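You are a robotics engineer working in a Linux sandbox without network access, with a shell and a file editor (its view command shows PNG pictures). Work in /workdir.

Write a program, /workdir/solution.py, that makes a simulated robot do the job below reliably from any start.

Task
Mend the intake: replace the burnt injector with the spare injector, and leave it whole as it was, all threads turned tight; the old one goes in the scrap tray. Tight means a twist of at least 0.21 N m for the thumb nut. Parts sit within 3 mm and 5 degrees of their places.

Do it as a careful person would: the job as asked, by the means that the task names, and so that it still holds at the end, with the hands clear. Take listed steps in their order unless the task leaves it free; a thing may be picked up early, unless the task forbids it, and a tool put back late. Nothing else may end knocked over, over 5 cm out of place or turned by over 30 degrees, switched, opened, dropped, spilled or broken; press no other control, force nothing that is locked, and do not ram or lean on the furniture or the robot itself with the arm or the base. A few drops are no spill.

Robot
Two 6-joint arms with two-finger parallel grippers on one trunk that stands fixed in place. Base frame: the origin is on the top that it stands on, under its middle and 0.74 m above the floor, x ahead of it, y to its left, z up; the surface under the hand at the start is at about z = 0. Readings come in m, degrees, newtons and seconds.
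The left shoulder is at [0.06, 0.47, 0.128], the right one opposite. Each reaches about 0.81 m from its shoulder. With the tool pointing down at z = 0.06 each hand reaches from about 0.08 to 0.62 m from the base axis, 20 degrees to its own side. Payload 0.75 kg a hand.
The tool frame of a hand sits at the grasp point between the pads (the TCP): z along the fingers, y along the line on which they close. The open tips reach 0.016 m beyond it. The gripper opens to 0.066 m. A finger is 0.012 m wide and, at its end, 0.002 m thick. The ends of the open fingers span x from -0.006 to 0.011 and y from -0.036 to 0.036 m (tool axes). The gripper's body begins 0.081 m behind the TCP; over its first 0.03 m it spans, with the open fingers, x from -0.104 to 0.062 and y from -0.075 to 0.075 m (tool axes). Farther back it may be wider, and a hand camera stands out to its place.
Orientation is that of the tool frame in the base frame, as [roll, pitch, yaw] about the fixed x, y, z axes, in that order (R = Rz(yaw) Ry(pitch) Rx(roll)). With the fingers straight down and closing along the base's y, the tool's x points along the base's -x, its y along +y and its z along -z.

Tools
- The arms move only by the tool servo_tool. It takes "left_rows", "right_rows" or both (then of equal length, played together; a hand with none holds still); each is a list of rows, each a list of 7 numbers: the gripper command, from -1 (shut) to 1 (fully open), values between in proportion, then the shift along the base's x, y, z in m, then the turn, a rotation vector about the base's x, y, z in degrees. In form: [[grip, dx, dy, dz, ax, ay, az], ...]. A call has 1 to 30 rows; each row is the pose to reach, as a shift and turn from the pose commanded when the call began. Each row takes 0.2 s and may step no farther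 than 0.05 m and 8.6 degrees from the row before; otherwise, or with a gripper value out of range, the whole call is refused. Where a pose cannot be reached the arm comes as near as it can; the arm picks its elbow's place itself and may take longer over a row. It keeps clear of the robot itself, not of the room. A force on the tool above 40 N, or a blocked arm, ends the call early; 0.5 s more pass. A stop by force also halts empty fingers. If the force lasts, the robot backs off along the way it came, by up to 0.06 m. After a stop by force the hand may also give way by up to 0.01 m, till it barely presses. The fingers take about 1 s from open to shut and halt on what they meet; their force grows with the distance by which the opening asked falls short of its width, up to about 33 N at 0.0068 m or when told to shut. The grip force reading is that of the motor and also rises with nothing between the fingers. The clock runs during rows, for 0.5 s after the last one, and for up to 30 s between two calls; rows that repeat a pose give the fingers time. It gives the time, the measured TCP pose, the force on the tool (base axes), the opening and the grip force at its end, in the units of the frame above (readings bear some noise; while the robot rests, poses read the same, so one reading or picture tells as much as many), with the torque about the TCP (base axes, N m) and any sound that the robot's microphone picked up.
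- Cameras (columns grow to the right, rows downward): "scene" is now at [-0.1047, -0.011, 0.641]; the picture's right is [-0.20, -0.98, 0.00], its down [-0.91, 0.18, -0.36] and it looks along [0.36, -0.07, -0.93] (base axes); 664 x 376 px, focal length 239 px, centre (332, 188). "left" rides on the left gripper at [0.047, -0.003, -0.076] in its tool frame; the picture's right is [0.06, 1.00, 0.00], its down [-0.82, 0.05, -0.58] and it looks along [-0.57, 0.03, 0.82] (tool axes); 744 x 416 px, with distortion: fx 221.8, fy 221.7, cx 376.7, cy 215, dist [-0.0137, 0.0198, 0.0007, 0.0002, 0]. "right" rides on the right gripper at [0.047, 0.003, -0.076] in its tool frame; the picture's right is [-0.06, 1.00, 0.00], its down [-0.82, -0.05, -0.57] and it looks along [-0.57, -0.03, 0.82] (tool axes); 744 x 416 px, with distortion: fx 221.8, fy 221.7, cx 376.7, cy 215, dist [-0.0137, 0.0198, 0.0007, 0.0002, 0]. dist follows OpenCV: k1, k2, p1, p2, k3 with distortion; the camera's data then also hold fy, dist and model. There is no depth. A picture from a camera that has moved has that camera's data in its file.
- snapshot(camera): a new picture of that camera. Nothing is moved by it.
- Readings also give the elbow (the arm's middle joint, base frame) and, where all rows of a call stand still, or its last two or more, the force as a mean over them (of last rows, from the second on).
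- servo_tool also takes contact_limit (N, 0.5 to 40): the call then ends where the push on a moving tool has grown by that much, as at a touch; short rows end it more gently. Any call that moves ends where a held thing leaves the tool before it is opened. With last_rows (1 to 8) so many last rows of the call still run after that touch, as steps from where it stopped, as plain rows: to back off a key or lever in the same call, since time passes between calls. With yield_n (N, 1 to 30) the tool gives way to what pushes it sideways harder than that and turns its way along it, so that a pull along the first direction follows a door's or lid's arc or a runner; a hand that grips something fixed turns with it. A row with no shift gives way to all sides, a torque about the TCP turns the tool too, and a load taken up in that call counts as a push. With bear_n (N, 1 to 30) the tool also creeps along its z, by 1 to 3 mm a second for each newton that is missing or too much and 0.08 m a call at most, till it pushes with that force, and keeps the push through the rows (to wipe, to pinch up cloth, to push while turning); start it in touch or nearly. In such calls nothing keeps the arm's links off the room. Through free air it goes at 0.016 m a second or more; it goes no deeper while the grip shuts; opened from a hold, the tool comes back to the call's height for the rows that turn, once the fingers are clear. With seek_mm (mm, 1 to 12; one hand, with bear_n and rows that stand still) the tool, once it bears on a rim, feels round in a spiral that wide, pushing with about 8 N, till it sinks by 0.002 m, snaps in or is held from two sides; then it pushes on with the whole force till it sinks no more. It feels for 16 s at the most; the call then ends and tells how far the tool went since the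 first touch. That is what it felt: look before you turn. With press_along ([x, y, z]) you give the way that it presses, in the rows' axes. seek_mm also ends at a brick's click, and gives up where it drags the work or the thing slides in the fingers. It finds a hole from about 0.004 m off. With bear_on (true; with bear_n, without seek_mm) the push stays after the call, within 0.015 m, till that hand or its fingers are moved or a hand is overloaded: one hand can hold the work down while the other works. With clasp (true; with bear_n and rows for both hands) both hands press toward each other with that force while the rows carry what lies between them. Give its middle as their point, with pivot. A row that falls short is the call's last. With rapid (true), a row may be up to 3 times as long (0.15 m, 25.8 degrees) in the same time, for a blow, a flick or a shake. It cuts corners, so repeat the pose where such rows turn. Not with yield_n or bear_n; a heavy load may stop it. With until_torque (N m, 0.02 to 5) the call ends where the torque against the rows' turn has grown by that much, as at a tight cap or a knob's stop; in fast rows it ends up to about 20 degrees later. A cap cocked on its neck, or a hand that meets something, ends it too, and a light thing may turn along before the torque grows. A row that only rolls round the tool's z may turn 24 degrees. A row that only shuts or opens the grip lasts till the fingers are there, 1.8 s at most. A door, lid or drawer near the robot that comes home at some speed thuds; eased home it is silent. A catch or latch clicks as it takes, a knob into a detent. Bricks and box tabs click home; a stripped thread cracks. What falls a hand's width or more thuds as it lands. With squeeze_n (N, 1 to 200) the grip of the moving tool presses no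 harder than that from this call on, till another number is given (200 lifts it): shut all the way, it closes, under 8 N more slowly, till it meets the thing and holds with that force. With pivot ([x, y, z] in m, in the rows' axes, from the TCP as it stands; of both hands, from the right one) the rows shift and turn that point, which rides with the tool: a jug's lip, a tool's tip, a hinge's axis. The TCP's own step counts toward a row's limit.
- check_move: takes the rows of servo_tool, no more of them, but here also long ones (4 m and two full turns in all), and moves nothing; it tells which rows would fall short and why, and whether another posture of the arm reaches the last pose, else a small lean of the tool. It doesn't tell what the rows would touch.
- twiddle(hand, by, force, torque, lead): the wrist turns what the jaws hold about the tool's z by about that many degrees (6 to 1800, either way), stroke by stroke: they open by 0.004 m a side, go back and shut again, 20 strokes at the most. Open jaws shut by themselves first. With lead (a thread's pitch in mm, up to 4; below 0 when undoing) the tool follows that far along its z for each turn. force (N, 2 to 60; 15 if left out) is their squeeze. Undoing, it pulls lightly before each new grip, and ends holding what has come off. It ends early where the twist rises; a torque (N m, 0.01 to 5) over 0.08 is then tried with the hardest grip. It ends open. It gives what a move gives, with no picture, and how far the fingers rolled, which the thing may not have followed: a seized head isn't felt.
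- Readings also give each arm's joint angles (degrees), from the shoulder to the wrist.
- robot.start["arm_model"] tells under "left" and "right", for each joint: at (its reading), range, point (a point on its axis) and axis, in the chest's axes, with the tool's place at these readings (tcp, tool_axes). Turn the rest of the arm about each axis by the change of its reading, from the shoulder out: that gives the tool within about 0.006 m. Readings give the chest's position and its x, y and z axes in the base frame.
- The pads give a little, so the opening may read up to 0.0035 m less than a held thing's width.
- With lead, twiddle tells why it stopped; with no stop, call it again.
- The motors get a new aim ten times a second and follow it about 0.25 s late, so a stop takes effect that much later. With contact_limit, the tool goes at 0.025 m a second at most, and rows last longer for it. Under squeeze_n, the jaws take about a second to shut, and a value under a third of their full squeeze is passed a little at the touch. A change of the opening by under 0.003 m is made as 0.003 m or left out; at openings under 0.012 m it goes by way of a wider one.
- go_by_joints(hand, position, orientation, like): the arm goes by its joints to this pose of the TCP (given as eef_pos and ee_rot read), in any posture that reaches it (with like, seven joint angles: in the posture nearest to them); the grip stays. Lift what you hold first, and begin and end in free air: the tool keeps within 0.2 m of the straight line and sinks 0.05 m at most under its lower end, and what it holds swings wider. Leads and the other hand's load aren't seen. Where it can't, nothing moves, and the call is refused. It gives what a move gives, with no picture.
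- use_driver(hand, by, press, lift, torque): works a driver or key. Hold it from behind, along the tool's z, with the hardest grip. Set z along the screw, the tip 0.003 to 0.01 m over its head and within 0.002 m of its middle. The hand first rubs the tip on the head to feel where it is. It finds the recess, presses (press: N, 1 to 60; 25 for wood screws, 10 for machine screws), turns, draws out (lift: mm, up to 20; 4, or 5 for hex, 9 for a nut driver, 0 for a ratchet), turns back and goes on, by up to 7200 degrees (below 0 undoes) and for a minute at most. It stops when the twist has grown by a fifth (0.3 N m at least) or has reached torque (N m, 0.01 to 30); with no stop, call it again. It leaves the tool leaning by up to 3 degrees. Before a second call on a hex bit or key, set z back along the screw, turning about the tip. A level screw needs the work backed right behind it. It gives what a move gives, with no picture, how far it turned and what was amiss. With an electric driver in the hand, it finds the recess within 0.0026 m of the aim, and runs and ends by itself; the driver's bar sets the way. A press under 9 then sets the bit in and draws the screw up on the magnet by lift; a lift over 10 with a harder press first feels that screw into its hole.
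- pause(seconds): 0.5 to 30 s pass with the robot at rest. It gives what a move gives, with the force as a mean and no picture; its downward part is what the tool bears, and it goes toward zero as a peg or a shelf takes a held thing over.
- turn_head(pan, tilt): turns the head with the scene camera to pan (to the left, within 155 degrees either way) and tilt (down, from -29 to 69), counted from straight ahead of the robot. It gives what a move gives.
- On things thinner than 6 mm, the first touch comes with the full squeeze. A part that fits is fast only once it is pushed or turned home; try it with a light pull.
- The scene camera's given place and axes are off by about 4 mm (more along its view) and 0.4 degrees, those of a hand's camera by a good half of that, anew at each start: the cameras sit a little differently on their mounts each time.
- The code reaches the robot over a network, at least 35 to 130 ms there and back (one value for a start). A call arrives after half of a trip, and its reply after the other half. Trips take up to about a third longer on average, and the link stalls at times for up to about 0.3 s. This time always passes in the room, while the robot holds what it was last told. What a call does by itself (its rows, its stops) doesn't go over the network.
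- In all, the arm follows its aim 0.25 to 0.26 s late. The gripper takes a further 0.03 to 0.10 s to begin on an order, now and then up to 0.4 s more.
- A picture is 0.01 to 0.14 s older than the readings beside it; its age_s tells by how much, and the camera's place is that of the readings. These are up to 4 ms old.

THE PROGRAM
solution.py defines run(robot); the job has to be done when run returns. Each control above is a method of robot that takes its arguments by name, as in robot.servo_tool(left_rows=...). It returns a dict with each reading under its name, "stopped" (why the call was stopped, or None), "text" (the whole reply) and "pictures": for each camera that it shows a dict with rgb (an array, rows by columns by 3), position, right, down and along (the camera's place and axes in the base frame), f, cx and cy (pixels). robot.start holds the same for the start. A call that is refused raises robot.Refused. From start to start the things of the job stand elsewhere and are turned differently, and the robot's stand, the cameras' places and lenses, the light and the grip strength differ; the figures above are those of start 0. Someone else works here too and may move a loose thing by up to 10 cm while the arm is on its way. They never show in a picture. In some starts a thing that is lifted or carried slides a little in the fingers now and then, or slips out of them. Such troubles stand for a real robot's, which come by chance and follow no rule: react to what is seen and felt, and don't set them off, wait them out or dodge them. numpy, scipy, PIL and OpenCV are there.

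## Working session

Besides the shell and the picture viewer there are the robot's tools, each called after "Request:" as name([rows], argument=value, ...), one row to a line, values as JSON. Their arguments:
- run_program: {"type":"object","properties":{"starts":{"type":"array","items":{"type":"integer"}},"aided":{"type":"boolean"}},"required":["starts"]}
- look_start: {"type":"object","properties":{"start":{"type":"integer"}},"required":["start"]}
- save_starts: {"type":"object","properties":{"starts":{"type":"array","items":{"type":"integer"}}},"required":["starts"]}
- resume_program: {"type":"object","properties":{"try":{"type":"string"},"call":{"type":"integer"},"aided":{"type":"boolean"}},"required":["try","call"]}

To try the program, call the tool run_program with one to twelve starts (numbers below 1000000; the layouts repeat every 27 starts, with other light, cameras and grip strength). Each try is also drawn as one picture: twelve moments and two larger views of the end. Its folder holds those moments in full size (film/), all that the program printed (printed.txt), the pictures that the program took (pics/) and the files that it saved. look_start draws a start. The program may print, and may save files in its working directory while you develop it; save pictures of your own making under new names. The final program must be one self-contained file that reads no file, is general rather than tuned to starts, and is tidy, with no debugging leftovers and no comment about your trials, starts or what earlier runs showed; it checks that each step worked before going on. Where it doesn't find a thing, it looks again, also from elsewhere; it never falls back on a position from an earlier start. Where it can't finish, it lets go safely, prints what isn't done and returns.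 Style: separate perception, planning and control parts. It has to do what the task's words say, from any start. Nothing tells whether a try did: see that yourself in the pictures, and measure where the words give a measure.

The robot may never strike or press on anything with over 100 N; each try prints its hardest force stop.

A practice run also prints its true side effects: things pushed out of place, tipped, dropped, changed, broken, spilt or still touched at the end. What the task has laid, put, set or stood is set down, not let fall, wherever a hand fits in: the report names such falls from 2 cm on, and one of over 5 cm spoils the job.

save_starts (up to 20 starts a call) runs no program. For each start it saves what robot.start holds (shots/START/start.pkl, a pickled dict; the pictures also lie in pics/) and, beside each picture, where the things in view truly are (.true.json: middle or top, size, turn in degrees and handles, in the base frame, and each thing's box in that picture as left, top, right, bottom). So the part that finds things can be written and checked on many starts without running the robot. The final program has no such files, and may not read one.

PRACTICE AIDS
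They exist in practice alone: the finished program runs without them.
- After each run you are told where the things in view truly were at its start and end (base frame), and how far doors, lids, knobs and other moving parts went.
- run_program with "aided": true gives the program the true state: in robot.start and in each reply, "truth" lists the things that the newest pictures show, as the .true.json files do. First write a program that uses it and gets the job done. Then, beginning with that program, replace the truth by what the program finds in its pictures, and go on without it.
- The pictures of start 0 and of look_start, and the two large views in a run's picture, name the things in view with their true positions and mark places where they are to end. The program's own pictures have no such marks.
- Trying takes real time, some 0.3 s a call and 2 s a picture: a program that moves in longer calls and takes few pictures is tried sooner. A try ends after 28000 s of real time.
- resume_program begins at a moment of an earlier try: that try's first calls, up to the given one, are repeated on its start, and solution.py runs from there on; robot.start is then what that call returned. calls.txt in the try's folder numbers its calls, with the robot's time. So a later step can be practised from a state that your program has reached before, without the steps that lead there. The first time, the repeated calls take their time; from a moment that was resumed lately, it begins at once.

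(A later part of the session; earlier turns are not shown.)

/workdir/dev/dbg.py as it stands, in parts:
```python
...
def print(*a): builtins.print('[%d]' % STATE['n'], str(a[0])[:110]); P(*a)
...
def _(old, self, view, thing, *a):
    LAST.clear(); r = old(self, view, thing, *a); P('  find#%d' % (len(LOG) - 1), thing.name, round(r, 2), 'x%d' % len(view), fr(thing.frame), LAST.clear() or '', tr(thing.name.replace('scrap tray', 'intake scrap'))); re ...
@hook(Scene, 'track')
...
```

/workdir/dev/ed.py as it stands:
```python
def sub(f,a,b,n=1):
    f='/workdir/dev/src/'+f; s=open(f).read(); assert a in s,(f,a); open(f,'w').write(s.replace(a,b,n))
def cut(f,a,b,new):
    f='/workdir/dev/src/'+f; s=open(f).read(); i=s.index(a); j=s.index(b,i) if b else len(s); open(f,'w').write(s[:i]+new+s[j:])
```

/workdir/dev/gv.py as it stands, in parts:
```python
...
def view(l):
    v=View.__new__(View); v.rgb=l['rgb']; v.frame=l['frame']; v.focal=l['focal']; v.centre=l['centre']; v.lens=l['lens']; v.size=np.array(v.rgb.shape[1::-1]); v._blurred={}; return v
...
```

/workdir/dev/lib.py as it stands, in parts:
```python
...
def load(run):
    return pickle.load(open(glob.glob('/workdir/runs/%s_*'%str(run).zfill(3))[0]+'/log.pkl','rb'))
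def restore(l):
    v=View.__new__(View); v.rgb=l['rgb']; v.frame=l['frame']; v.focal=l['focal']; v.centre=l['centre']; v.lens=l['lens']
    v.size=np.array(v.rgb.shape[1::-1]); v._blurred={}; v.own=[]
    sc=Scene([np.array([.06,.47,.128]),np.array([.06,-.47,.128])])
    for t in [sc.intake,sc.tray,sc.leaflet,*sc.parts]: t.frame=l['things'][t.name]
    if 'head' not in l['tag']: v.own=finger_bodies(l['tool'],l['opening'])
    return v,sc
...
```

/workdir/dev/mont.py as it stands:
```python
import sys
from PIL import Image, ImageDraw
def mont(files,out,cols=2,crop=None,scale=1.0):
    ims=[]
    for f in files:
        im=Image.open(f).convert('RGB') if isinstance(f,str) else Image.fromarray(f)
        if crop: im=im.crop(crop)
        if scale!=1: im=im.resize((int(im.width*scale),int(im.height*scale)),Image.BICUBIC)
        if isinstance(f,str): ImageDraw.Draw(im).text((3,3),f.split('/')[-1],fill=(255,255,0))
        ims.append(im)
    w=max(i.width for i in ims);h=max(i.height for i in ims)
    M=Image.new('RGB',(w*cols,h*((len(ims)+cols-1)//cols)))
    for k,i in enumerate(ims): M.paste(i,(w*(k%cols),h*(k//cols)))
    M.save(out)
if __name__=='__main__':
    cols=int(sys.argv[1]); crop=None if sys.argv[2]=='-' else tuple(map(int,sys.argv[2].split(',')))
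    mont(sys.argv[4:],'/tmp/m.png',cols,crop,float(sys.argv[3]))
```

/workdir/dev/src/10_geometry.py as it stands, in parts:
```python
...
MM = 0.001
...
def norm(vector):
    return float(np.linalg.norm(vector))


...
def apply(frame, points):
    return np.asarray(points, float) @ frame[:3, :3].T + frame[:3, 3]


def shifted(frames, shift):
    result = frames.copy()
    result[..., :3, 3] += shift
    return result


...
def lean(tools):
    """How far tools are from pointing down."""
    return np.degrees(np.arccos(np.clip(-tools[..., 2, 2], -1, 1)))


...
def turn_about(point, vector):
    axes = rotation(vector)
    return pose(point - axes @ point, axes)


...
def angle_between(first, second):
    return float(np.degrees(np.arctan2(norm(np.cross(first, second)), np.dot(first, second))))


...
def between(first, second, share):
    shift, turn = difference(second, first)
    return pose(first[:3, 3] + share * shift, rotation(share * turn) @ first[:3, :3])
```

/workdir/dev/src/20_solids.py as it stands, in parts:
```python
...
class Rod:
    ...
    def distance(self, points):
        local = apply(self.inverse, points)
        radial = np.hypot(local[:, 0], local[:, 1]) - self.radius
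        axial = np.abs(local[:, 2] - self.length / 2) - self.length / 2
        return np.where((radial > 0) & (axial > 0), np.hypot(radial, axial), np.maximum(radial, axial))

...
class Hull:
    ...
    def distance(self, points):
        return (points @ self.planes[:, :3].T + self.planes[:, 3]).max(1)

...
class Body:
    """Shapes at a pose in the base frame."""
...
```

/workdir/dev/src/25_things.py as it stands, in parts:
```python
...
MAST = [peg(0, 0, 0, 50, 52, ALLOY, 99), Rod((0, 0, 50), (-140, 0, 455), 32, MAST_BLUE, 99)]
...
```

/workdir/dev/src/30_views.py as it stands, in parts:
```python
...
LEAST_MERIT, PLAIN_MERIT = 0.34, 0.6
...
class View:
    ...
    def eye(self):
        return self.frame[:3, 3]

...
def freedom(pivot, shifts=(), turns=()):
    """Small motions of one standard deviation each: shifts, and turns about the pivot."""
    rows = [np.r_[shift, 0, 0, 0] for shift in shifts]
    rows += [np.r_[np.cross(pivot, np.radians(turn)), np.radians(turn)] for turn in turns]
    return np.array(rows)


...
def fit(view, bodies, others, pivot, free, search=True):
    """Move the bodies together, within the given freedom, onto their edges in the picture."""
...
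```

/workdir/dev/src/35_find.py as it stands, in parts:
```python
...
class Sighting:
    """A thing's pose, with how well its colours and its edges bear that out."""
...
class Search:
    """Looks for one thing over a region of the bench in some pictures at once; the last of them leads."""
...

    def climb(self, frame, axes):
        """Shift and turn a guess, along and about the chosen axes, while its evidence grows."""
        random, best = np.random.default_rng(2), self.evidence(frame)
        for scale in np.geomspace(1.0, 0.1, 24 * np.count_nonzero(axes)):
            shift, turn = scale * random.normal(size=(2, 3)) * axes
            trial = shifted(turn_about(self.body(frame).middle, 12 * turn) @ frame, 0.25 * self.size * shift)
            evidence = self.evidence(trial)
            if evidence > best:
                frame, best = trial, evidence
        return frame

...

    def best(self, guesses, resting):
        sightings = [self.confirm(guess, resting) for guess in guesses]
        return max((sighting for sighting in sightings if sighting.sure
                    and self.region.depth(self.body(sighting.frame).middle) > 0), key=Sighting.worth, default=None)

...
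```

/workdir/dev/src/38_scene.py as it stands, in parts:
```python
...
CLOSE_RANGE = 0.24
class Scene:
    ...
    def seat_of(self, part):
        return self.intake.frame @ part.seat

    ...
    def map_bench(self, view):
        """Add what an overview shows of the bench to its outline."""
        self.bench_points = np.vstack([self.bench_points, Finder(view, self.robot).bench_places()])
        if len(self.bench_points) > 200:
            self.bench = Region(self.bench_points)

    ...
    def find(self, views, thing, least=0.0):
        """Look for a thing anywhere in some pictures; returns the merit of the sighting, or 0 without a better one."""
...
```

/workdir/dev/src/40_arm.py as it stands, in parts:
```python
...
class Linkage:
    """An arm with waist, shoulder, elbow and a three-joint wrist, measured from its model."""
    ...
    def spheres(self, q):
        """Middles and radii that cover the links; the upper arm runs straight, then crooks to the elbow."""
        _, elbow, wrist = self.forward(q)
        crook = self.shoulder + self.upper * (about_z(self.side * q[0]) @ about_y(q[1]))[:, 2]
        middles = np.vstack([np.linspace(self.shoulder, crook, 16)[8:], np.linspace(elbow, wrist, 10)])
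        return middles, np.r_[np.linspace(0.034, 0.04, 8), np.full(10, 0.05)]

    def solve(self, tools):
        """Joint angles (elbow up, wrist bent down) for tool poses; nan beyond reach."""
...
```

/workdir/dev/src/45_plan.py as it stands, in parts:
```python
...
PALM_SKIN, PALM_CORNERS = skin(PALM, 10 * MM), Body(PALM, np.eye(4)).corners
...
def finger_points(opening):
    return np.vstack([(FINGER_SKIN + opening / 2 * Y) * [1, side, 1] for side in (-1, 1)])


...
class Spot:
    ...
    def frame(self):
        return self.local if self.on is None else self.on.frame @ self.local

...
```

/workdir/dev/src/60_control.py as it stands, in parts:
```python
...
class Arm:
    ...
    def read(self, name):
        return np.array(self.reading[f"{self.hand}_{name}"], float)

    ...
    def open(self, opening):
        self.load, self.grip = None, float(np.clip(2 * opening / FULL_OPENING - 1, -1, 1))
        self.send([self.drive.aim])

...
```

```bash
cd /workdir/dev; cat > pb.py <<'E'
from lib import *
import re
D=pickle.load(open('/workdir/runs/031_start0/probe.pkl','rb')); rows=[]
st=pickle.load(open('/workdir/shots/0/start.pkl','rb')); lk=Linkage(st['arm_model']['right'],np.array(st['chest position']))
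foot,pole=[Body([s],np.eye(4)) for s in MAST]
for far,near,g,t in D:
    m=re.findall(r"row (\d+): ([^;]*); short by ([\d.]+) m",t)
    if len(m)!=1 or m[0][0]!='8' or 'body' not in m[0][1]: print(t[:150]); continue
    s=float(m[0][2]); T=between(near,far,s/0.16); F=apply(T,finger_points((g+1)/2*.066)); P=apply(T,PALM_SKIN)
    L,R=lk.spheres(lk.solve(T))
    rows.append([T[2,3]*1000,lean(T),g,np.hypot(*T[:2,3])*1000]+[1000*b.distance(p).min() for p in (F,P) for b in (foot,pole)]+[1000*(pole.distance(L)-R).min()])
rows=np.array(rows); np.set_printoptions(precision=0); print(len(rows))
print('z lean g r Ffoot Fpole Pfoot Ppole links'); 
o=np.argsort(-rows[:,4:8].min(1)); print(rows[o[:30]]); print(rows[o[-12:]])
for k,n in zip(range(4,8),'Ffoot Fpole Pfoot Ppole'.split()):
    sel=rows[rows[:,4:8].argmin(1)==k-4,k]; print(n,len(sel),np.percentile(sel,[0,10,50,90,100]) if len(sel) else '')
E
python3 pb.py | tail -60
```

```text
right hand would fall short: row 6, 7, 8 (row 6: joint 6 at its end (1 is at the shoulder); short by 0.024 m and 84.0 degrees; no clear posture reache
right hand would fall short: row 6, 7, 8 (row 6: joint 6 at its end (1 is at the shoulder); short by 0.015 m and 53.0 degrees; no clear posture reache
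right hand would fall short: row 7, 8 (row 7: joint 6 at its end (1 is at the shoulder); short by 0.015 m and 51.0 degrees; no clear posture reaches t
every row is in reach
right hand would fall short: row 7, 8 (row 7: joint 6 at its end (1 is at the shoulder); short by 0.019 m and 48.0 degrees; no clear posture reaches t
every row is in reach
right hand would fall short: row 7, 8 (row 7: joint 6 at its end (1 is at the shoulder); short by 0.018 m and 76.0 degrees; no clear posture reaches t
right hand would fall short: row 5, 6, 7, 8 (row 5: joint 6 at its end (1 is at the shoulder); short by 0.018 m and 66.0 degrees; no clear posture rea
right hand would fall short: row 5, 6, 7, 8 (row 5: joint 6 at its end (1 is at the shoulder); short by 0.011 m and 47.0 degrees; no clear posture rea
right hand would fall short: row 6, 7, 8 (row 6: joint 6 at its end (1 is at the shoulder); short by 0.025 m and 73.0 degrees; no clear posture reache
every row is in reach
every row is in reach
157
z lean g r Ffoot Fpole Pfoot Ppole links
[[ 30.  23.  -1.  97.  33.  44.  66.  32.  85.]
 [ 30.  38.  -1.  92.  30.  61.  82.  71. 162.]
 [ 12.  30.  -1.  89.  28.  52.  60.  40. 131.]
 [140.  34.  -1.  46.  76.  28. 152.  34. 113.]
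 [ 30.  34.  -1.  92.  27.  48.  61.  49. 126.]
 [140.  47.  -1.  53.  74.  25. 121.  27. 112.]
 [ 12.  38.  -1.  88.  25.  48.  53.  39. 128.]
 [140.  43.  -1.  39.  73.  24. 118.  27. 126.]
 [140.  25.  -1.  52.  75.  24. 156.  27. 112.]
 [ 30.  33.  -1.  89.  23.  49.  70.  49. 137.]
 [ 12.  10.  -1.  98.  24.  43.  42.  23.  94.]
 [140.  40.  -1.  47.  73.  22. 130.  24. 109.]
 [ 80.  35.  -1.  72.  21.  35. 102.  54. 136.]
 [ 80.  26.  -1.  73.  21.  34. 106.  44. 129.]
 [140.  34.  -1.  47.  73.  28. 133.  21. 107.]
 [ 80.  28.  -1.  72.  21.  35. 107.  38. 128.]
 [ 30.  10.  -1.  95.  27.  38.  59.  20.  67.]
 [140.  41.  -1.  39.  75.  20. 131.  61. 154.]
 [ 12.  22.  -1.  93.  20.  40.  33.  22. 103.]
 [ 80.  29.  -1.  72.  20.  34. 100.  29. 111.]
 [ 30.  20.  -1.  87.  19.  36.  49.  25.  81.]
 [ 80.  15.   0.  72.  18.  20. 102.  23. 105.]
 [ 12.  22.   0.  96.  18.  39.  61.  20.  83.]
 [ 30.  16.  -1.  87.  18.  36.  50.  29.  88.]
 [ 12.  36.   0.  97.  18.  40.  45.  39.  96.]
 [ 12.  29.   0.  95.  17.  38.  55.  30. 113.]
 [ 80.  15.   0.  74.  17.  20. 104.  29.  95.]
 [ 80.  29.  -1.  65.  17.  25. 104.  22. 107.]
 [ 12.  28.   0.  96.  17.  39.  57.  41. 113.]
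 [ 80.  36.   0.  71.  23.  17. 107.  49. 138.]]
[[ 80.  15.   0.  55.  16.  10.  98. -17.  74.]
 [ 12.  17.   0.  89.  25.  45.  59. -17.  83.]
 [ 12.  12.  -1.  87.  10.  18.  46. -17.  24.]
 [140.  30.  -1.  57.  73.   4. 148. -18.  49.]
 [ 80.  29.   0.  76.  24.   2. 109. -19.  37.]
 [ 12.  12.   0.  99.  38.  58.  61. -20.  75.]
 [140.  33.   0.  80.  71.  43. 151. -21.  76.]
 [ 12.  11.   0. 101.  22.  41.  51. -22.  74.]
 [140.  19.  -1. 132. 106.  64. 185. -23.  49.]
 [ 80.  30.   0.  34.   8. -23.  85. -17.  36.]
 [140.  20.   0. 102.  88.  52. 174. -24.  71.]
 [ 80.  10.   0. 116.  49.  45. 117. -25.  59.]]
Ffoot 65 [-9. -5. 12. 21. 30.]
Fpole 16 [-23.  -2.  14.  25.  28.]
Pfoot 0 
Ppole 76 [-25. -17.  -5.  13.  32.]
```

```bash
cd /workdir/dev; cat >> pb.py <<'E'
from scipy.optimize import differential_evolution, least_squares
Ts=[]
for far,near,g,t in D:
    m=re.findall(r"row (\d+): ([^;]*); short by ([\d.]+) m",t)
    if len(m)!=1 or m[0][0]!='8' or 'body' not in m[0][1]: continue
    Ts.append(between(near,far,float(m[0][2])/0.16))
Ts=np.array(Ts); np.set_printoptions(precision=1)
def seg(P,a,b):
    d=b-a; s=np.clip((P-a)@d/(d@d),0,1); return np.linalg.norm(P-a-s[...,None]*d,axis=-1)
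def model(p):
    zs=np.linspace(p[0],p[1],12)/1000; P=Ts[:,None,:3,3]+zs[:,None]*Ts[:,None,:3,2]
    d1=seg(P,np.array([0,0,-.1]),np.array([0,0,p[2]/1000]))*1000-p[3]
    d2=seg(P,np.array([p[4]/1000,0,p[7]/1000]),np.array([p[5]/1000,0,.455]))*1000-p[6]
    return np.minimum(d1,d2).min(1)
r=differential_evolution(lambda p:np.abs(model(p)).mean(),[(-60,20),(-220,-60),(0,120),(50,130),(-40,40),(-200,0),(30,130),(0,150)],seed=0,maxiter=150,tol=1e-4)
print(r.x,r.fun,np.percentile(model(r.x),[0,5,25,50,75,95,100]))
E
python3 pb.py | tail -1
```

```text
[ -60.   -60.1    0.   125.9  -25.2 -196.1  103.   115.5] 10.125836041442467 [-49.1 -24.3  -8.9  -0.    6.6  18.2  24.3]
```

```bash
cd /workdir; grep -v "settle\|look#" runs/030_start78/dbg.txt | sed -n '/DROP/,$p' | cut -c1-200 | head -14;  grep -v "settle\|look#\|  turn\|shut" runs/030_start88/dbg.txt | grep -B7 -A1 "Setback" | cut -c1-190 | head -60
```

```text
[156  277] DROP spare injector carry 1 near row 7/10
[159  286] Setback while trying to fit the spare injector: the part slipped out of the fingers.
[160  286]   track spare injector 0.64 [189.7  98.8   9.8] y109.3 t90.0 0.64/160 TRUE [163.  81.   9.] y-71.0 t90
[160  286]   find#33 spare injector 0.64 x1 [189.7  98.8   9.8] y109.3 t90.0  TRUE [163.  81.   9.] y-71.0 t90
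[163  296]   track spare injector 0.64 [190.4  98.8   9.2] y109.1 t90.0 0.64/192 TRUE [163.  81.   9.] y-71.0 t90
[163  296]   find#34 spare injector 0.63 x1 [190.4  98.8   9.2] y109.1 t90.0  TRUE [163.  81.   9.] y-71.0 t90
[163  296] TRANSFER spare injector ('left', 'lean 1', 'yaw 19', 0.0116, 0.013, 3.0) 1.4s
[166  304]   track spare injector 0.64 [190.3  99.1   9. ] y109.5 t90.0 0.64/190 TRUE [163.  81.   9.] y-71.0 t90
[169  307]   track spare injector 0.63 [190.6  99.2   9.1] y109.6 t90.0 0.63/167 TRUE [163.  81.   9.] y-71.0 t90
[172  310]   track spare injector 0.57 [191.3  99.    9.5] y109.2 t90.0 0.57/160 0.62/163 TRUE [163.  81.   9.] y-71.0 t90
[174  313]   shut True 10.6 33.1 [136.3  78.5  20.9]
[175  315]   STOP stopped in row 8 (left hand): the held thing left the tool; the commanded pose is now the 
[177  318] Setback while trying to fit the spare injector: the part slipped out of the fingers.
[178  318]   track spare injector 0.66 [183.8 101.6   9.7] y115.5 t90.0 0.66/186 TRUE [159.  81.   9.] y-64.0 t90
[130  216]   track burnt injector 0.67 [119.8  50.8  64.7] y-0.0 t0.0 0.67/118 TRUE [113.  50. 100.] y-90.0 t1
[135  221]   track burnt injector 0.71 [119.8  50.9  64.7] y0.0 t0.0 0.72/132 TRUE [113.  50. 100.] y-90.0 t1
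[135  221]   track burnt injector 0.72 [119.8  50.9  64.6] y0.0 t0.0 0.73/130 TRUE [113.  50. 100.] y-90.0 t1
[137  224]   track burnt injector 0.69 [119.8  50.9  64.8] y0.0 t0.0 0.70/133 TRUE [113.  50. 100.] y-90.0 t1
[137  224]   track burnt injector 0.7 [119.8  50.9  64.7] y0.1 t0.0 0.70/133 TRUE [113.  50. 100.] y-90.0 t1
[140  229] SPOT [ 104.  -251.     3.9] y1.9 t0.0 lean 0   0.1s
[140  229] DROP burnt injector carry 1 near row 4/20
[143  240] Setback while trying to put the burnt injector in the tray: the part slipped out of the fingers.
[144  240]   find#25 burnt injector 0.0 x1 None  TRUE [-27. -92.   9.] y-2.0 t90
--
[258  393]   track fuel cap 0.6 [119.9  50.9 120.4] y-0.3 t0.0 0.61/142 TRUE [120.  45. 133.] y-90.0 t1
[258  393]   track fuel cap 0.61 [119.9  50.9 120.4] y-0.3 t0.0 0.61/142 TRUE [120.  45. 133.] y-90.0 t1
[259  393] TRANSFER thumb nut ('left', 'lean 0', 'yaw -120', 0.028, 0.013, 0.0) 0.0s
[262  399]   track thumb nut 0.7 [ 19.3 201.3  -0.7] y149.6 t0.0 0.70/74 TRUE [ 21. 201.  16.] y-88.0 t0
[264  401]   track thumb nut 0.85 [ 18.8 201.9   0.4] y149.6 t0.0 0.85/75 TRUE [ 21. 201.  16.] y-88.0 t0
[266  403]   track thumb nut 0.85 [ 18.1 202.2   1. ] y149.6 t0.0 0.86/74 TRUE [ 21. 201.  16.] y-88.0 t0
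[268  407]   STOP stopped in row 8 (left hand): the held thing left the tool; the commanded pose is now the 
[270  411] Setback while trying to fit the thumb nut: the part slipped out of the fingers.
[271  411]   track thumb nut 0.5 [-28.5 261.1   7.1] y-17.2 t73.0 0.50/99 0.52/98 TRUE [-29. 247.  14.] y156.0 t90
--
[301  459]   track thumb nut 0.54 [ 20.6 201.3  -0.5] y-44.5 t0.0 0.54/107 0.61/107 TRUE [ 24. 200.  16.] y-119.0 t0
[304  465]   track thumb nut 0.85 [ 22.7 200.9  -0.3] y-0.4 t0.0 0.85/72 TRUE [ 24. 200.  16.] y-119.0 t0
[304  465]   find#65 thumb nut 0.83 x1 [ 22.7 200.9  -0.3] y-0.4 t0.0  TRUE [ 24. 200.  16.] y-119.0 t0
[304  465] TRANSFER thumb nut ('left', 'lean 0', 'yaw 30', 0.028, 0.013, 0.0) 0.0s
[307  471]   track thumb nut 0.8 [ 23.  200.7  -0.5] y-59.5 t0.0 0.80/72 TRUE [ 24. 200.  16.] y-119.0 t0
[308  472]   TEXT ['heard: thud']
[309  472]   track thumb nut 0.0 [ 23.  200.7  -0.5] y-59.5 t0.0 0.00/72 0.00/72 TRUE [-20. 269.  16.] y-167.0 t180
[311  476] Setback while trying to fit the thumb nut: the thumb nut isn't where it was.
[312  476]   track thumb nut 0.82 [-21.5 270.5  31.6] y125.1 t180.0 0.82/119 TRUE [-20. 269.  16.] y-167.0 t180
--
[377  555]   press False from [-0.5 -0.2 11.2] to [-0.9  0.7 -7.9] F [ 1.1 -0.5  1.2]
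[379  556]   inhand True 0.55/54 0.54/54 [ 0.1 -0.   0. ] [-0.  0.  0.] [118.5  14.8 144.2] y-30.2 t0.1 TRUE [115.  10. 175.] y11.0 t145
[385  562]   press False from [ 0.4 -0.   9.9] to [-0.4  0.6 -8.5] F [ 0.9 -0.2  1.3]
[387  563]   inhand True 0.53/54 0.56/54 [-0.  0.  0.] [-0.  0. -0.] [120.   15.8 144.2] y-29.9 t0.3 TRUE [116.  10. 175.] y11.0 t145
[394  569]   press False from [ 0.5  0.3 11.2] to [ 0.4 -0.5 -6.3] F [-0.8  4.  -0.9]
[396  570]   inhand True 0.53/54 0.54/54 [-0.   0.   0.1] [ 0.  0. -0.] [119.5  15.9 144.3] y-29.7 t0.1 TRUE [116.  11. 176.] y11.0 t145
[405  578]   press False from [-0.1 -0.6 10.6] to [ 0.9 -0.4 -7.6] F [-0.2 -0.5  1.1]
[406  580] Setback while trying to fit the thumb nut: the part won't go down.
[406  580] SPOT [119.7  14.9 134.3] y-59.8 t0.0 lean 30   0.7s
--
[437  607]   press False from [ 0.1 -0.8 11.2] to [-0.   0.8 -9.8] F [-1.4  1.2  1. ]
[439  608]   inhand True 0.52/54 0.53/53 [-0.1 -0.   0.1] [-0.  0.  0.] [118.5  15.1 143.5] y-59.9 t0.1 TRUE [113.  12. 175.] y-20.0 t144
[445  613]   press False from [0.4 0.2 9.2] to [ 0.  -0.  -9.9] F [-1.6  5.9 -2. ]
[447  614]   inhand True 0.51/54 0.52/54 [ 0.1 -0.  -0.1] [-0.  0.  0.] [119.   14.1 145. ] y-59.8 t0.1 TRUE [113.  11. 177.] y-20.0 t144
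[454  620]   press False from [-0.1  0.4  9.5] to [  0.1   0.2 -10.5] F [ 0.1 -0.5  0.8]
[456  622]   inhand True 0.53/54 0.53/54 [ 0.1 -0.  -0.1] [-0.  0.  0.] [119.6  14.9 145.9] y-60.0 t0.2 TRUE [114.  12. 178.] y-20.0 t144
[464  629]   press False from [-0.3 -0.4 10.1] to [ 1.1  0.  -9.9] F [-2.5  5.8 -1.4]
[465  631] Setback while trying to fit the thumb nut: the part won't go down.
[465  631] SPOT [119.7  14.9 134.3] y-89.8 t0.0 lean 29   0.7s
```

```bash
cd /workdir; grep -v "settle\|look#\|  turn" runs/030_start88/dbg.txt | awk -F'[][]' '{split($2,a," "); if ((a[1]>=270 && a[1]<=372) || (a[1]>=465 && a[1]<=530)) print}' | grep -v "press False" | cut -c1-170 | head -90
```

```text
[270  411] Setback while trying to fit the thumb nut: the part slipped out of the fingers.
[271  411]   track thumb nut 0.5 [-28.5 261.1   7.1] y-17.2 t73.0 0.50/99 0.52/98 TRUE [-29. 247.  14.] y156.0 t90
[271  411]   find#56 thumb nut 0.51 x1 [-28.5 261.1   7.1] y-17.2 t73.0  TRUE [-29. 247.  14.] y156.0 t90
[275  418]   track thumb nut 0.55 [-25.9 262.9  13.2] y-23.5 t90.0 0.55/121 0.58/98 TRUE [-29. 247.  14.] y156.0 t90
[275  418]   find#57 thumb nut 0.52 x1 [-25.9 262.9  13.2] y-23.5 t90.0  TRUE [-29. 247.  14.] y156.0 t90
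[277  424]   track thumb nut 0.68 [-24.5 261.5  13.8] y-23.8 t90.0 0.68/86 TRUE [-29. 247.  14.] y156.0 t90
[277  424]   find#58 thumb nut 0.7 x1 [-24.5 261.5  13.8] y-23.8 t90.0  TRUE [-29. 247.  14.] y156.0 t90
[277  424] TRANSFER thumb nut ('left', 'lean 30', 'yaw -114', 0.028, 0.013, 0.0) 1.0s
[280  433]   track thumb nut 0.62 [-25.9 260.6  14.2] y156.5 t90.0 0.62/105 TRUE [-29. 247.  14.] y156.0 t90
[283  436]   track thumb nut 0.56 [-28.3 260.7  14.5] y156.1 t90.0 0.57/107 0.62/97 TRUE [-29. 247.  14.] y156.0 t90
[285  438]   track thumb nut 0.67 [-27.5 261.4  15.2] y156.2 t90.0 0.68/74 TRUE [-29. 247.  14.] y156.0 t90
[287  440]   shut True 26.3 33.5 [-40.3 232.8  22.7]
[288  442] SPOT [ 20. 200.   0.] y-45.0 t0.0 lean 60 STOPOVER  1.2s
[290  449]   inhand True 0.52/60 0.42/95 [-0.6  0.1 -0.7] [0.  0.4 0.1] [ 18.  200.7  19.6] y-45.6 t1.0 TRUE [ 23. 201.  35.] y-120.0 t1
[292  451]   inhand True 0.49/96 0.48/67 [-0.   0.   1.5] [ 0.  -2.2  0. ] [ 20.4 200.5   3.7] y-45.0 t2.3 TRUE [ 24. 200.  21.] y-120.0 t0
[297  456]   press True from [0.  0.1 4. ] to [ 0.6  0.7 -0.9] F [3.7 6.4 8.2]
[301  459]   track thumb nut 0.54 [ 20.6 201.3  -0.5] y-44.5 t0.0 0.54/107 0.61/107 TRUE [ 24. 200.  16.] y-119.0 t0
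[304  465]   track thumb nut 0.85 [ 22.7 200.9  -0.3] y-0.4 t0.0 0.85/72 TRUE [ 24. 200.  16.] y-119.0 t0
[304  465]   find#65 thumb nut 0.83 x1 [ 22.7 200.9  -0.3] y-0.4 t0.0  TRUE [ 24. 200.  16.] y-119.0 t0
[304  465] TRANSFER thumb nut ('left', 'lean 0', 'yaw 30', 0.028, 0.013, 0.0) 0.0s
[307  471]   track thumb nut 0.8 [ 23.  200.7  -0.5] y-59.5 t0.0 0.80/72 TRUE [ 24. 200.  16.] y-119.0 t0
[308  472]   TEXT ['heard: thud']
[309  472]   track thumb nut 0.0 [ 23.  200.7  -0.5] y-59.5 t0.0 0.00/72 0.00/72 TRUE [-20. 269.  16.] y-167.0 t180
[311  476] Setback while trying to fit the thumb nut: the thumb nut isn't where it was.
[312  476]   track thumb nut 0.82 [-21.5 270.5  31.6] y125.1 t180.0 0.82/119 TRUE [-20. 269.  16.] y-167.0 t180
[312  476]   find#68 thumb nut 0.75 x1 [-21.5 270.5  31.6] y125.1 t180.0  TRUE [-20. 269.  16.] y-167.0 t180
[312  476] TRANSFER thumb nut ('left', 'lean 30', 'yaw -109', 0.028, 0.013, 0.0) 1.1s
[315  485]   track thumb nut 0.78 [-23.6 269.5  32.1] y-19.0 t180.0 0.79/100 TRUE [-20. 269.  16.] y-167.0 t180
[317  487]   track thumb nut 0.79 [-26.3 268.4  39.5] y-19.3 t180.0 0.47/79 0.81/78 TRUE [-20. 269.  16.] y-167.0 t180
[320  490]   track thumb nut 0.88 [-25.7 268.7  38.8] y-19.2 t180.0 0.89/54 TRUE [-20. 269.  16.] y-167.0 t180
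[321  492]   shut True 26.9 33.3 [-28.3 261.5  22.3]
[322  494] SPOT [220.  240.   21.5] y135.0 t105.0 lean 46 STOPOVER TUMBLE 0.8s
[324  501]   inhand True 0.70/54 0.73/52 [-0.2  0.1 -0.2] [0.  0.1 0. ] [220.2 241.6  37.2] y134.7 t105.0 TRUE [234. 250.  31.] y-38.0 t105
[326  502]   inhand True 0.70/54 0.72/54 [ 0.1  0.  -0.1] [0.  0.1 0. ] [220.2 238.9  26.3] y134.8 t105.4 TRUE [234. 248.  20.] y-38.0 t105
[330  506]   press True from [-0.2 -0.7  4.5] to [0.6 0.3 1. ] F [-3.7  1.2 17.6]
[334  509]   track thumb nut 0.59 [242.3 270.5   6.9] y-35.7 t73.0 0.59/56 0.66/52 TRUE [223. 243.  12.] y-62.0 t74
[334  509]   find#74 thumb nut 0.62 x1 [242.3 270.5   6.9] y-35.7 t73.0  TRUE [223. 243.  12.] y-62.0 t74
[334  509] TRANSFER thumb nut ('left', 'lean 43', 'yaw 54', 0.028, 0.013, 0.0) 0.9s
[337  515]   track thumb nut 0.51 [242.6 270.4   6.7] y-34.8 t73.0 0.51/63 0.55/49 TRUE [223. 243.  12.] y-62.0 t74
[340  518]   track thumb nut 0.63 [243.  270.3   7.8] y-34.1 t73.0 0.64/49 TRUE [223. 243.  12.] y-62.0 t74
[343  520]   track thumb nut 0.61 [243.3 270.1   7.7] y-33.0 t73.0 0.62/54 TRUE [223. 243.  12.] y-62.0 t74
[346  523]   shut True 27.7 33.6 [227.2 246.3  24.6]
[347  525] SPOT [119.7  14.9 134.3] y-29.8 t0.0 lean 30   0.9s
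[349  530]   inhand True 0.50/54 0.53/54 [-0.6 -0.2  0.2] [-0.1  0.1  0. ] [118.   17.2 156.2] y-30.2 t0.5 TRUE [114.  12. 187.] y11.0 t145
[351  532]   inhand True 0.53/53 0.51/54 [-0.1 -0.1  0.2] [-0. -0.  0.] [120.1  15.1 142.9] y-30.0 t0.5 TRUE [116.  10. 174.] y11.0 t145
[362  542]   inhand True 0.53/54 0.53/54 [ 0.  -0.1  0. ] [-0.  0.  0.] [120.2  14.9 143.4] y-29.9 t0.2 TRUE [116.  10. 175.] y12.0 t145
[370  549]   inhand True 0.56/54 0.56/54 [-0.1  0.   0.1] [ 0.   0.1 -0. ] [118.8  13.4 143.5] y-29.9 t0.2 TRUE [115.   9. 175.] y12.0 t145
[465  631] Setback while trying to fit the thumb nut: the part won't go down.
[465  631] SPOT [119.7  14.9 134.3] y-89.8 t0.0 lean 29   0.7s
[467  634]   inhand True 0.49/53 0.49/53 [-0.   0.   0.1] [ 0. -0. -0.] [120.3  14.  159.6] y-89.9 t0.2 TRUE [114.  14. 192.] y-50.0 t144
[469  636]   inhand True 0.49/54 0.51/54 [-0.2  0.   0.2] [ 0. -0. -0.] [119.1  15.5 140.8] y-89.8 t0.4 TRUE [114.  15. 173.] y-50.0 t144
[480  644]   inhand True 0.46/54 0.46/54 [ 0.1 -0.  -0.1] [-0. -0.  0.] [119.9  15.  144.2] y-89.8 t0.2 TRUE [114.  15. 176.] y-50.0 t144
[488  651]   inhand True 0.49/53 0.50/53 [ 0.1 -0.  -0.1] [-0.  0.  0.] [119.6  15.  144.6] y-89.5 t0.1 TRUE [114.  15. 177.] y-49.0 t144
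[498  659]   inhand True 0.48/53 0.48/53 [-0.1 -0.   0.1] [-0. -0.  0.] [120.1  15.9 144. ] y-90.0 t0.3 TRUE [115.  16. 177.] y-50.0 t144
[507  667]   inhand True 0.51/54 0.54/53 [ 0.1  0.  -0.1] [ 0. -0. -0.] [119.8  15.4 144.1] y-89.9 t0.1 TRUE [114.  15. 176.] y-50.0 t144
[516  675]   TEXT ['heard: thud']
[518  677]   track thumb nut 0.0 [119.7  14.9 134.3] y-89.8 t0.0 0.10/60 0.14/72 TRUE [  14. -201.   14.] y-111.0 t90
[521  681]   find#99 thumb nut 0.0 x1 [119.7  14.9 134.3] y-89.8 t0.0  TRUE [  14. -201.   14.] y-111.0 t90
[523  686]   track thumb nut 0.73 [  29.6 -205.3   13.9] y-107.9 t90.0 0.76/43 TRUE [  14. -201.   14.] y-111.0 t90
[523  686]   find#100 thumb nut 0.75 x1 [  29.6 -205.3   13.9] y-107.9 t90.0  TRUE [  14. -201.   14.] y-111.0 t90
[523  686] TRANSFER thumb nut ('right', 'lean 45', 'yaw -18', 0.028, 0.013, 0.0) 1.7s
[527  704]   track thumb nut 0.65 [  28.4 -206.3   14.2] y-108.7 t90.0 0.65/80 TRUE [  14. -201.   14.] y-111.0 t90
[530  706]   track thumb nut 0.61 [  28.3 -206.    13.5] y-108.2 t90.0 0.61/78 TRUE [  14. -201.   14.] y-111.0 t90
```

```bash
cd /workdir/dev; python3 tv.py 030_start88:nut:74r,74,75r,76r,77r,77,78r,79r; cat tl.py
```

```text
from lib import *
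import time,re
def go(run,name,groups):
    d='/workdir/runs/'+run; L=pickle.load(open(d+'/log.pkl','rb')); v0,s0=restore(L[0]); s0.map_bench(v0)
    for G in groups:
        _,sc=restore(L[G[0]]); sc.bench=s0.bench; part=getattr(sc,name); part.frame=None; views=[]
        for p in sc.parts: p.seated=p.frame is not None and norm(p.frame[:3,3]-sc.seat_of(p)[:3,3])<.003
        for n in G:
            views.append(restore(L[n])[0]); t=L[n]['truth'].get(part.name); t0=time.time(); calls=[]
            old=Search.best
            def spy(self,g,resting):
                s=old(self,g,resting); calls.append('%s %s'%('R' if resting else 'L','-' if s is None else '%.2f/%.0f'%(s.merit,s.evidence))); return s
            Search.best=spy; r=sc.find(views,part); Search.best=old
            mid=None if part.frame is None else apply(part.frame,{'thumb nut':(0,0,.0155),'fuel cap':(0,-.005,.0115)}.get(part.name,(-.007,0,.034)))
            print(run[4:],n,name,*calls,'->',None if mid is None else '%s t%.0f'%(np.round(mid*1000),angle_between(part.frame[:3,2],Z)),'TRUE',np.array(t['centre'])*1000,t.get('tilt'),'%.0fs'%(time.time()-t0),flush=True)
            if r>PLAIN_MERIT: break
        print()
if __name__=='__main__':
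    for a in sys.argv[1:]:
        run,name,gs=a.split(':'); go(run,name,[[int(n) for n in g.split(',')] for g in gs.split('/')])
```

View /tmp/g.png

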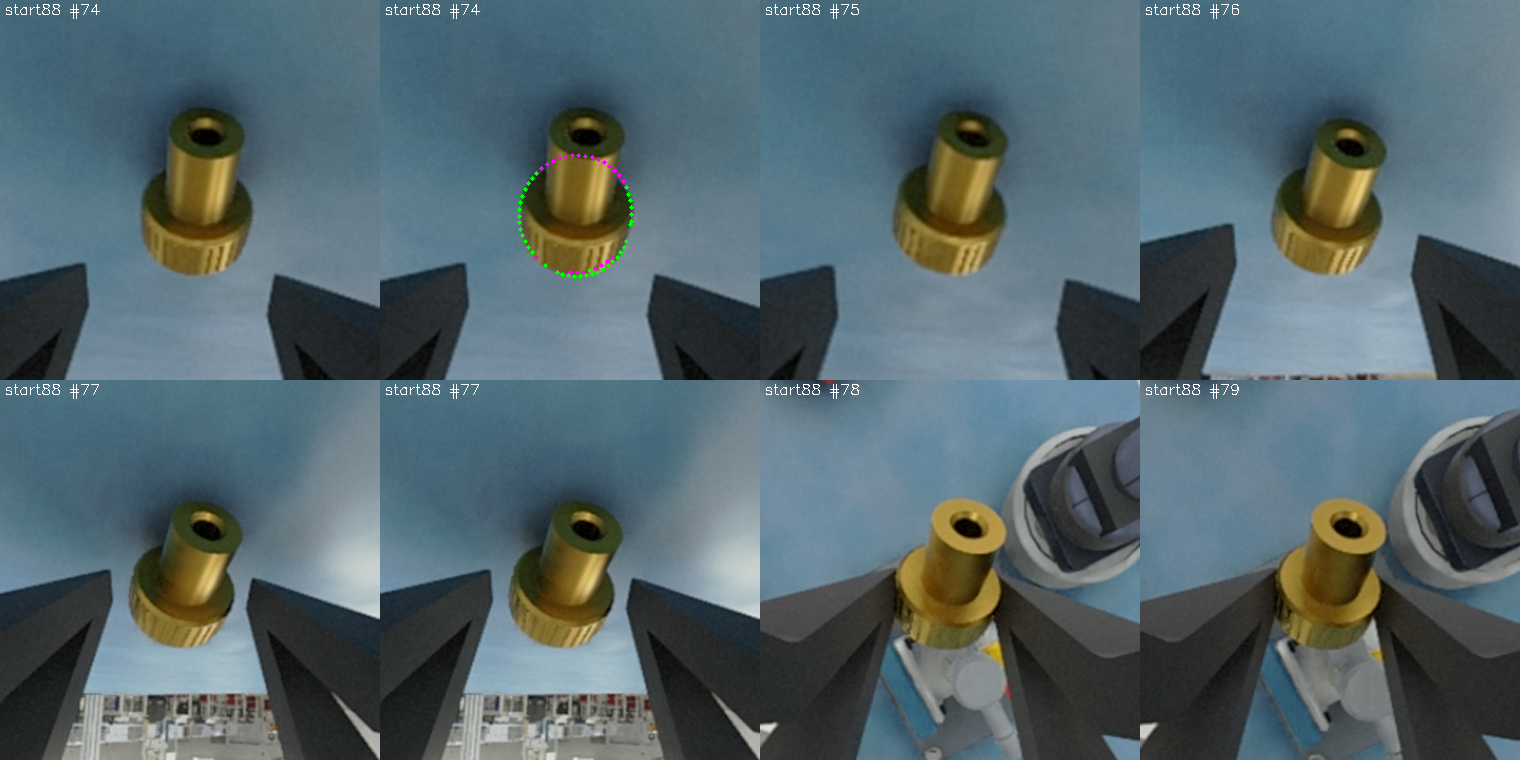

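```bash
cd /workdir/dev; cat > rk.py <<'E'
from lib import *
import re,os
names={'thumb nut':'nut','fuel cap':'cap','burnt injector':'burnt','spare injector':'spare'}
MID={'thumb nut':(0,0,.0155),'fuel cap':(0,-.005,.0115)}
out=[]; k=int(sys.argv[1])
for d in sorted(glob.glob('/workdir/runs/0[23]*'))[k::2]:
    if not os.path.exists(d+'/log.pkl') or not os.path.exists(d+'/dbg.txt'): continue
    F=sorted(set((int(n),p) for n,p in re.findall(r'find#(\d+) (thumb nut|fuel cap|burnt injector|spare injector)',open(d+'/dbg.txt').read())))
    if not any(n>8 for n,_ in F): continue
    try: L=pickle.load(open(d+'/log.pkl','rb'))
    except Exception: continue
    v0,s0=restore(L[0]); s0.map_bench(v0); seen={}
    for n,p in F:
        t=L[n]['truth'].get(p)
        if n<6 or t is None or 'head' in L[n]['tag'] or 'scrap tray' not in L[n]['things']: continue
        key=(p,tuple(np.round(np.array(t['centre'])*100))); seen[key]=seen.get(key,0)+1
        if seen[key]>4: continue
        v,sc=restore(L[n]); sc.bench=s0.bench; part=getattr(sc,names[p]); part.frame=None
        if norm(np.array(t['centre'])-v.eye)>.26: continue
        for q in sc.parts: q.seated=q.frame is not None and norm(q.frame[:3,3]-sc.seat_of(q)[:3,3])<.003
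        S=[]; old=Search.confirm
        def spy(self,g,resting):
            s=old(self,g,resting); S.append(s); return s
        Search.confirm=spy; sc.find([v],part); Search.confirm=old
        out.append(dict(run=d.split('/')[-1],n=n,part=p,truth=t,S=[(s.frame,s.evidence,s.merit) for s in S]))
pickle.dump(out,open('/tmp/rk%d.pkl'%k,'wb')); print(len(out))
E
export OMP_NUM_THREADS=1; (timeout 560 python3 rk.py 0 & timeout 560 python3 rk.py 1; wait)
```

```text
76
96
```

```bash
cd /workdir/dev; cat > rk2.py <<'E'
from lib import *
D=pickle.load(open('/tmp/rk0.pkl','rb'))+pickle.load(open('/tmp/rk1.pkl','rb'))
MID={'thumb nut':(0,0,.0155),'fuel cap':(0,-.005,.0115)}
def ok(d,f):
    t=d['truth']; mid=apply(f,MID.get(d['part'],(-.007,0,.034)))
    return norm(mid-t['centre'])<.0095 and abs(angle_between(f[:3,2],Z)-t['tilt'])<25
for a,b in ((1,0),(1,.5),(1,1),(1,2),(1,3),(0,1)):
    good=bad=badplain=none=0; B=[]
    for d in D:
        S=[s for s in d['S'] if s[1]>0 and s[2]>LEAST_MERIT]
        if not S: none+=1; continue
        s=max(S,key=lambda s:s[1]**a*s[2]**b)
        if ok(d,s[0]): good+=1
        else:
            bad+=1; badplain+=s[2]>.6
            R=[x for x in S if ok(d,x[0])]; B.append((d['run'],d['n'],d['part'],'t%d'%d['truth']['tilt'],'err %.0f'%(1000*norm(apply(s[0],MID.get(d['part'],(-.007,0,.034)))-d['truth']['centre'])),'%.0f/%.2f'%s[1:],['%.0f/%.2f'%x[1:] for x in R][:2]))
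    print(a,b,good,bad,badplain,none)
    if (a,b) in ((1,2),(1,.5)):
        for x in B:
            if x[-1] or float(x[-2].split('/')[1])>.55: print('   ',*x)
E
python3 rk2.py
```

```text
1 0 126 33 9 13
1 0.5 128 31 10 13
    022_start8 26 spare injector t0 err 11 1201/0.69 ['404/0.42']
    027_start54 51 fuel cap t88 err 10 1060/0.67 []
    030_start88 74 thumb nut t74 err 19 2424/0.62 ['2256/0.57', '2296/0.51']
    025_start25 12 thumb nut t180 err 11 1274/0.69 []
    025_start25 26 spare injector t0 err 11 1151/0.72 []
    025_start25 27 spare injector t0 err 11 1298/0.64 []
    025_start25 28 spare injector t0 err 12 1274/0.63 []
    026_start32 54 thumb nut t0 err 28 653/0.46 ['454/0.81']
    027_start65 48 thumb nut t73 err 10 1247/0.57 []
    028_start78 6 spare injector t0 err 14 1138/0.60 []
    028_start78 37 burnt injector t1 err 14 953/0.64 []
    028_start83 16 thumb nut t0 err 13 1562/0.67 []
    030_start87 52 thumb nut t73 err 17 1927/0.60 []
1 1 129 30 10 13
1 2 129 30 10 13
    022_start8 26 spare injector t0 err 11 1201/0.69 ['404/0.42']
    027_start54 51 fuel cap t88 err 10 1060/0.67 []
    030_start88 74 thumb nut t74 err 19 2424/0.62 ['2256/0.57', '2296/0.51']
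    025_start25 12 thumb nut t180 err 11 1274/0.69 []
    025_start25 26 spare injector t0 err 11 1151/0.72 []
    025_start25 27 spare injector t0 err 11 1298/0.64 []
    025_start25 28 spare injector t0 err 12 1274/0.63 []
    027_start65 48 thumb nut t73 err 10 1247/0.57 []
    028_start78 6 spare injector t0 err 14 1138/0.60 []
    028_start78 37 burnt injector t1 err 14 953/0.64 []
    028_start83 16 thumb nut t0 err 13 1562/0.67 []
    030_start87 52 thumb nut t73 err 17 1927/0.60 []
1 3 129 30 10 13
0 1 129 30 10 13
```

```bash
cd /workdir/dev; cp -r src src_old7; cat > /tmp/e.py <<'E'
from ed import *
cut('35_find.py','    def climb(self','    def best(self','''    def climb(self, start, axes):
        """Shift and turn a guess, along and about the chosen axes, while its evidence grows."""
        random, frame, best = np.random.default_rng(2), start, self.evidence(start)
        for scale in np.geomspace(1.0, 0.1, 24 * np.count_nonzero(axes)):
            shift, turn = scale * random.normal(size=(2, 3)) * axes
            trial = shifted(turn_about(self.body(frame).middle, 12 * turn) @ frame, 0.25 * self.size * shift)
            evidence = self.evidence(trial) if abs(trial[2, 3] - start[2, 3]) < axes[0][2] * 0.02 + 1e-6 else -np.inf
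            if evidence > best:
                frame, best = trial, evidence
        return frame

    def confirm(self, guess, resting):
        """Fit the thing's colours near a guess, and then its edges in each picture in turn."""
        loose = 0.4 if norm(self.body(guess).middle - self.view.eye) < CLOSE_RANGE else 0.0
        frame, matches = self.climb(guess, [X + Y + loose * Z, Z] if resting else np.ones((2, 3))), []
        shift, turn = 2 * MM + 0.04 * self.size, min(10.0, 0.4 / self.size)
        rolls = [] if abs(frame[2, 2]) > 0.9 else [6 * frame[:3, 2], 4 * np.cross(Z, frame[:3, 2])]
        shifts, turns = shift * np.eye(3), turn * np.eye(3)
        if resting:
            shifts, turns = [shift * X, shift * Y, (0.5 * MM + loose * shift) * Z], [turn * Z, *rolls]
        evidence = 0.0
        for finder in self.finders:
            body = self.body(frame)
            matches.append(fit(finder.view, [body], finder.known, body.middle, freedom(body.middle, shifts, turns)))
            frame = matches[-1].motion @ frame
            evidence += finder.evidence(self.body(frame))
        merit = np.average([match.merit for match in matches], weights=[match.count + 0.1 for match in matches])
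        return Sighting(frame, evidence, merit)

''')
E
python3 /tmp/e.py 2>&1 || PYTHONPATH=. python3 /tmp/e.py; cp /tmp/rk0.pkl /tmp/rk0_old.pkl; cp /tmp/rk1.pkl /tmp/rk1_old.pkl; export OMP_NUM_THREADS=1; (timeout 560 python3 rk.py 0 & timeout 560 python3 rk.py 1; wait); python3 rk2.py
```

```text
Traceback (most recent call last):
  File "/tmp/e.py", line 1, in <module>
    from ed import *
ModuleNotFoundError: No module named 'ed'
76
96
1 0 121 36 13 15
1 0.5 123 34 13 15
    022_start8 26 spare injector t0 err 12 1193/0.70 []
    023_start23 50 spare injector t0 err 10 1118/0.65 ['242/0.57']
    025_start18 27 spare injector t0 err 10 1216/0.61 []
    025_start22 27 spare injector t0 err 10 1258/0.67 []
    025_start22 29 spare injector t0 err 10 1218/0.78 []
    027_start54 51 fuel cap t88 err 10 1062/0.65 []
    030_start88 74 thumb nut t74 err 20 2425/0.59 ['2345/0.55']
    025_start25 12 thumb nut t180 err 11 1284/0.67 []
    025_start25 26 spare injector t0 err 11 1135/0.72 []
    025_start25 27 spare injector t0 err 11 1297/0.64 []
    025_start25 28 spare injector t0 err 13 1260/0.63 []
    026_start32 56 thumb nut t0 err 28 441/0.49 ['355/0.66']
    027_start57 50 thumb nut t90 err 28 942/0.57 []
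    028_start78 6 spare injector t0 err 14 1141/0.59 []
    028_start78 37 burnt injector t1 err 13 959/0.63 []
    028_start83 16 thumb nut t0 err 12 1564/0.67 []
    028_start86 6 spare injector t0 err 12 903/0.59 []
    028_start86 8 spare injector t0 err 15 1234/0.61 []
1 1 124 33 13 15
1 2 124 33 14 15
    022_start8 26 spare injector t0 err 12 1193/0.70 []
    023_start23 50 spare injector t0 err 10 1118/0.65 ['242/0.57']
    025_start18 27 spare injector t0 err 10 1216/0.61 []
    025_start22 27 spare injector t0 err 10 1258/0.67 []
    025_start22 29 spare injector t0 err 10 1218/0.78 []
    027_start54 51 fuel cap t88 err 10 1062/0.65 []
    030_start88 74 thumb nut t74 err 20 2425/0.59 ['2345/0.55']
    025_start25 12 thumb nut t180 err 11 1284/0.67 []
    025_start25 26 spare injector t0 err 11 1135/0.72 []
    025_start25 27 spare injector t0 err 11 1297/0.64 []
    025_start25 28 spare injector t0 err 13 1260/0.63 []
    026_start32 54 thumb nut t0 err 11 392/0.67 []
    027_start57 50 thumb nut t90 err 28 942/0.57 []
    028_start78 6 spare injector t0 err 14 1141/0.59 []
    028_start78 37 burnt injector t1 err 13 959/0.63 []
    028_start83 16 thumb nut t0 err 12 1564/0.67 []
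    028_start86 6 spare injector t0 err 12 903/0.59 []
    028_start86 8 spare injector t0 err 15 1234/0.61 []
1 3 123 34 14 15
0 1 123 34 14 15
```

```bash
cd /workdir/dev; cp src_old7/35_find.py src/35_find.py; diff -r src src_old7 && echo same; cp /tmp/rk0_old.pkl /tmp/rk0.pkl; cp /tmp/rk1_old.pkl /tmp/rk1.pkl; grep -n "find#5[0-9]\|TRANSFER\|Setback" ../runs/030_start87/dbg.txt | cut -c1-170 | tail -14
```

```text
same
62:[100  178] TRANSFER fuel cap ('right', 'lean 0', 'yaw 90', 0.022, 0.013, 0.0) 1.9s
85:[126  216] TRANSFER burnt injector ('right', 'lean 0', 'yaw 0', 0.0196, 0.013, 0.0) 0.1s
110:[150  250] TRANSFER spare injector ('left', 'lean 0', 'yaw -78', 0.0196, 0.013, 1.0) 0.0s
131:[182  292] TRANSFER fuel cap ('right', 'lean 0', 'yaw 45', 0.022, 0.013, 0.0) 0.0s
153:[218  337] TRANSFER thumb nut ('right', 'lean 0', 'yaw 70', 0.028, 0.013, 0.0) 0.0s
166:[230  360] Setback while trying to fit the thumb nut: the part slipped out of the fingers.
173:[234  367] TRANSFER thumb nut ('right', 'lean 30', 'yaw -58', 0.028, 0.013, 0.0) 2.2s
193:[256  401]   find#52 thumb nut 0.6 x1 [ 291.5 -479.3    7.5] y165.1 t73.0  TRUE [ 297. -449.   12.] y-45.0 t73
196:[259  408]   find#53 thumb nut 0.69 x1 [ 296.5 -433.1    7.5] y1.8 t73.0  TRUE [ 297. -449.   12.] y-45.0 t73
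197:[259  408] TRANSFER thumb nut ('right', 'lean 43', 'yaw -88', 0.028, 0.013, 0.0) 1.0s
```

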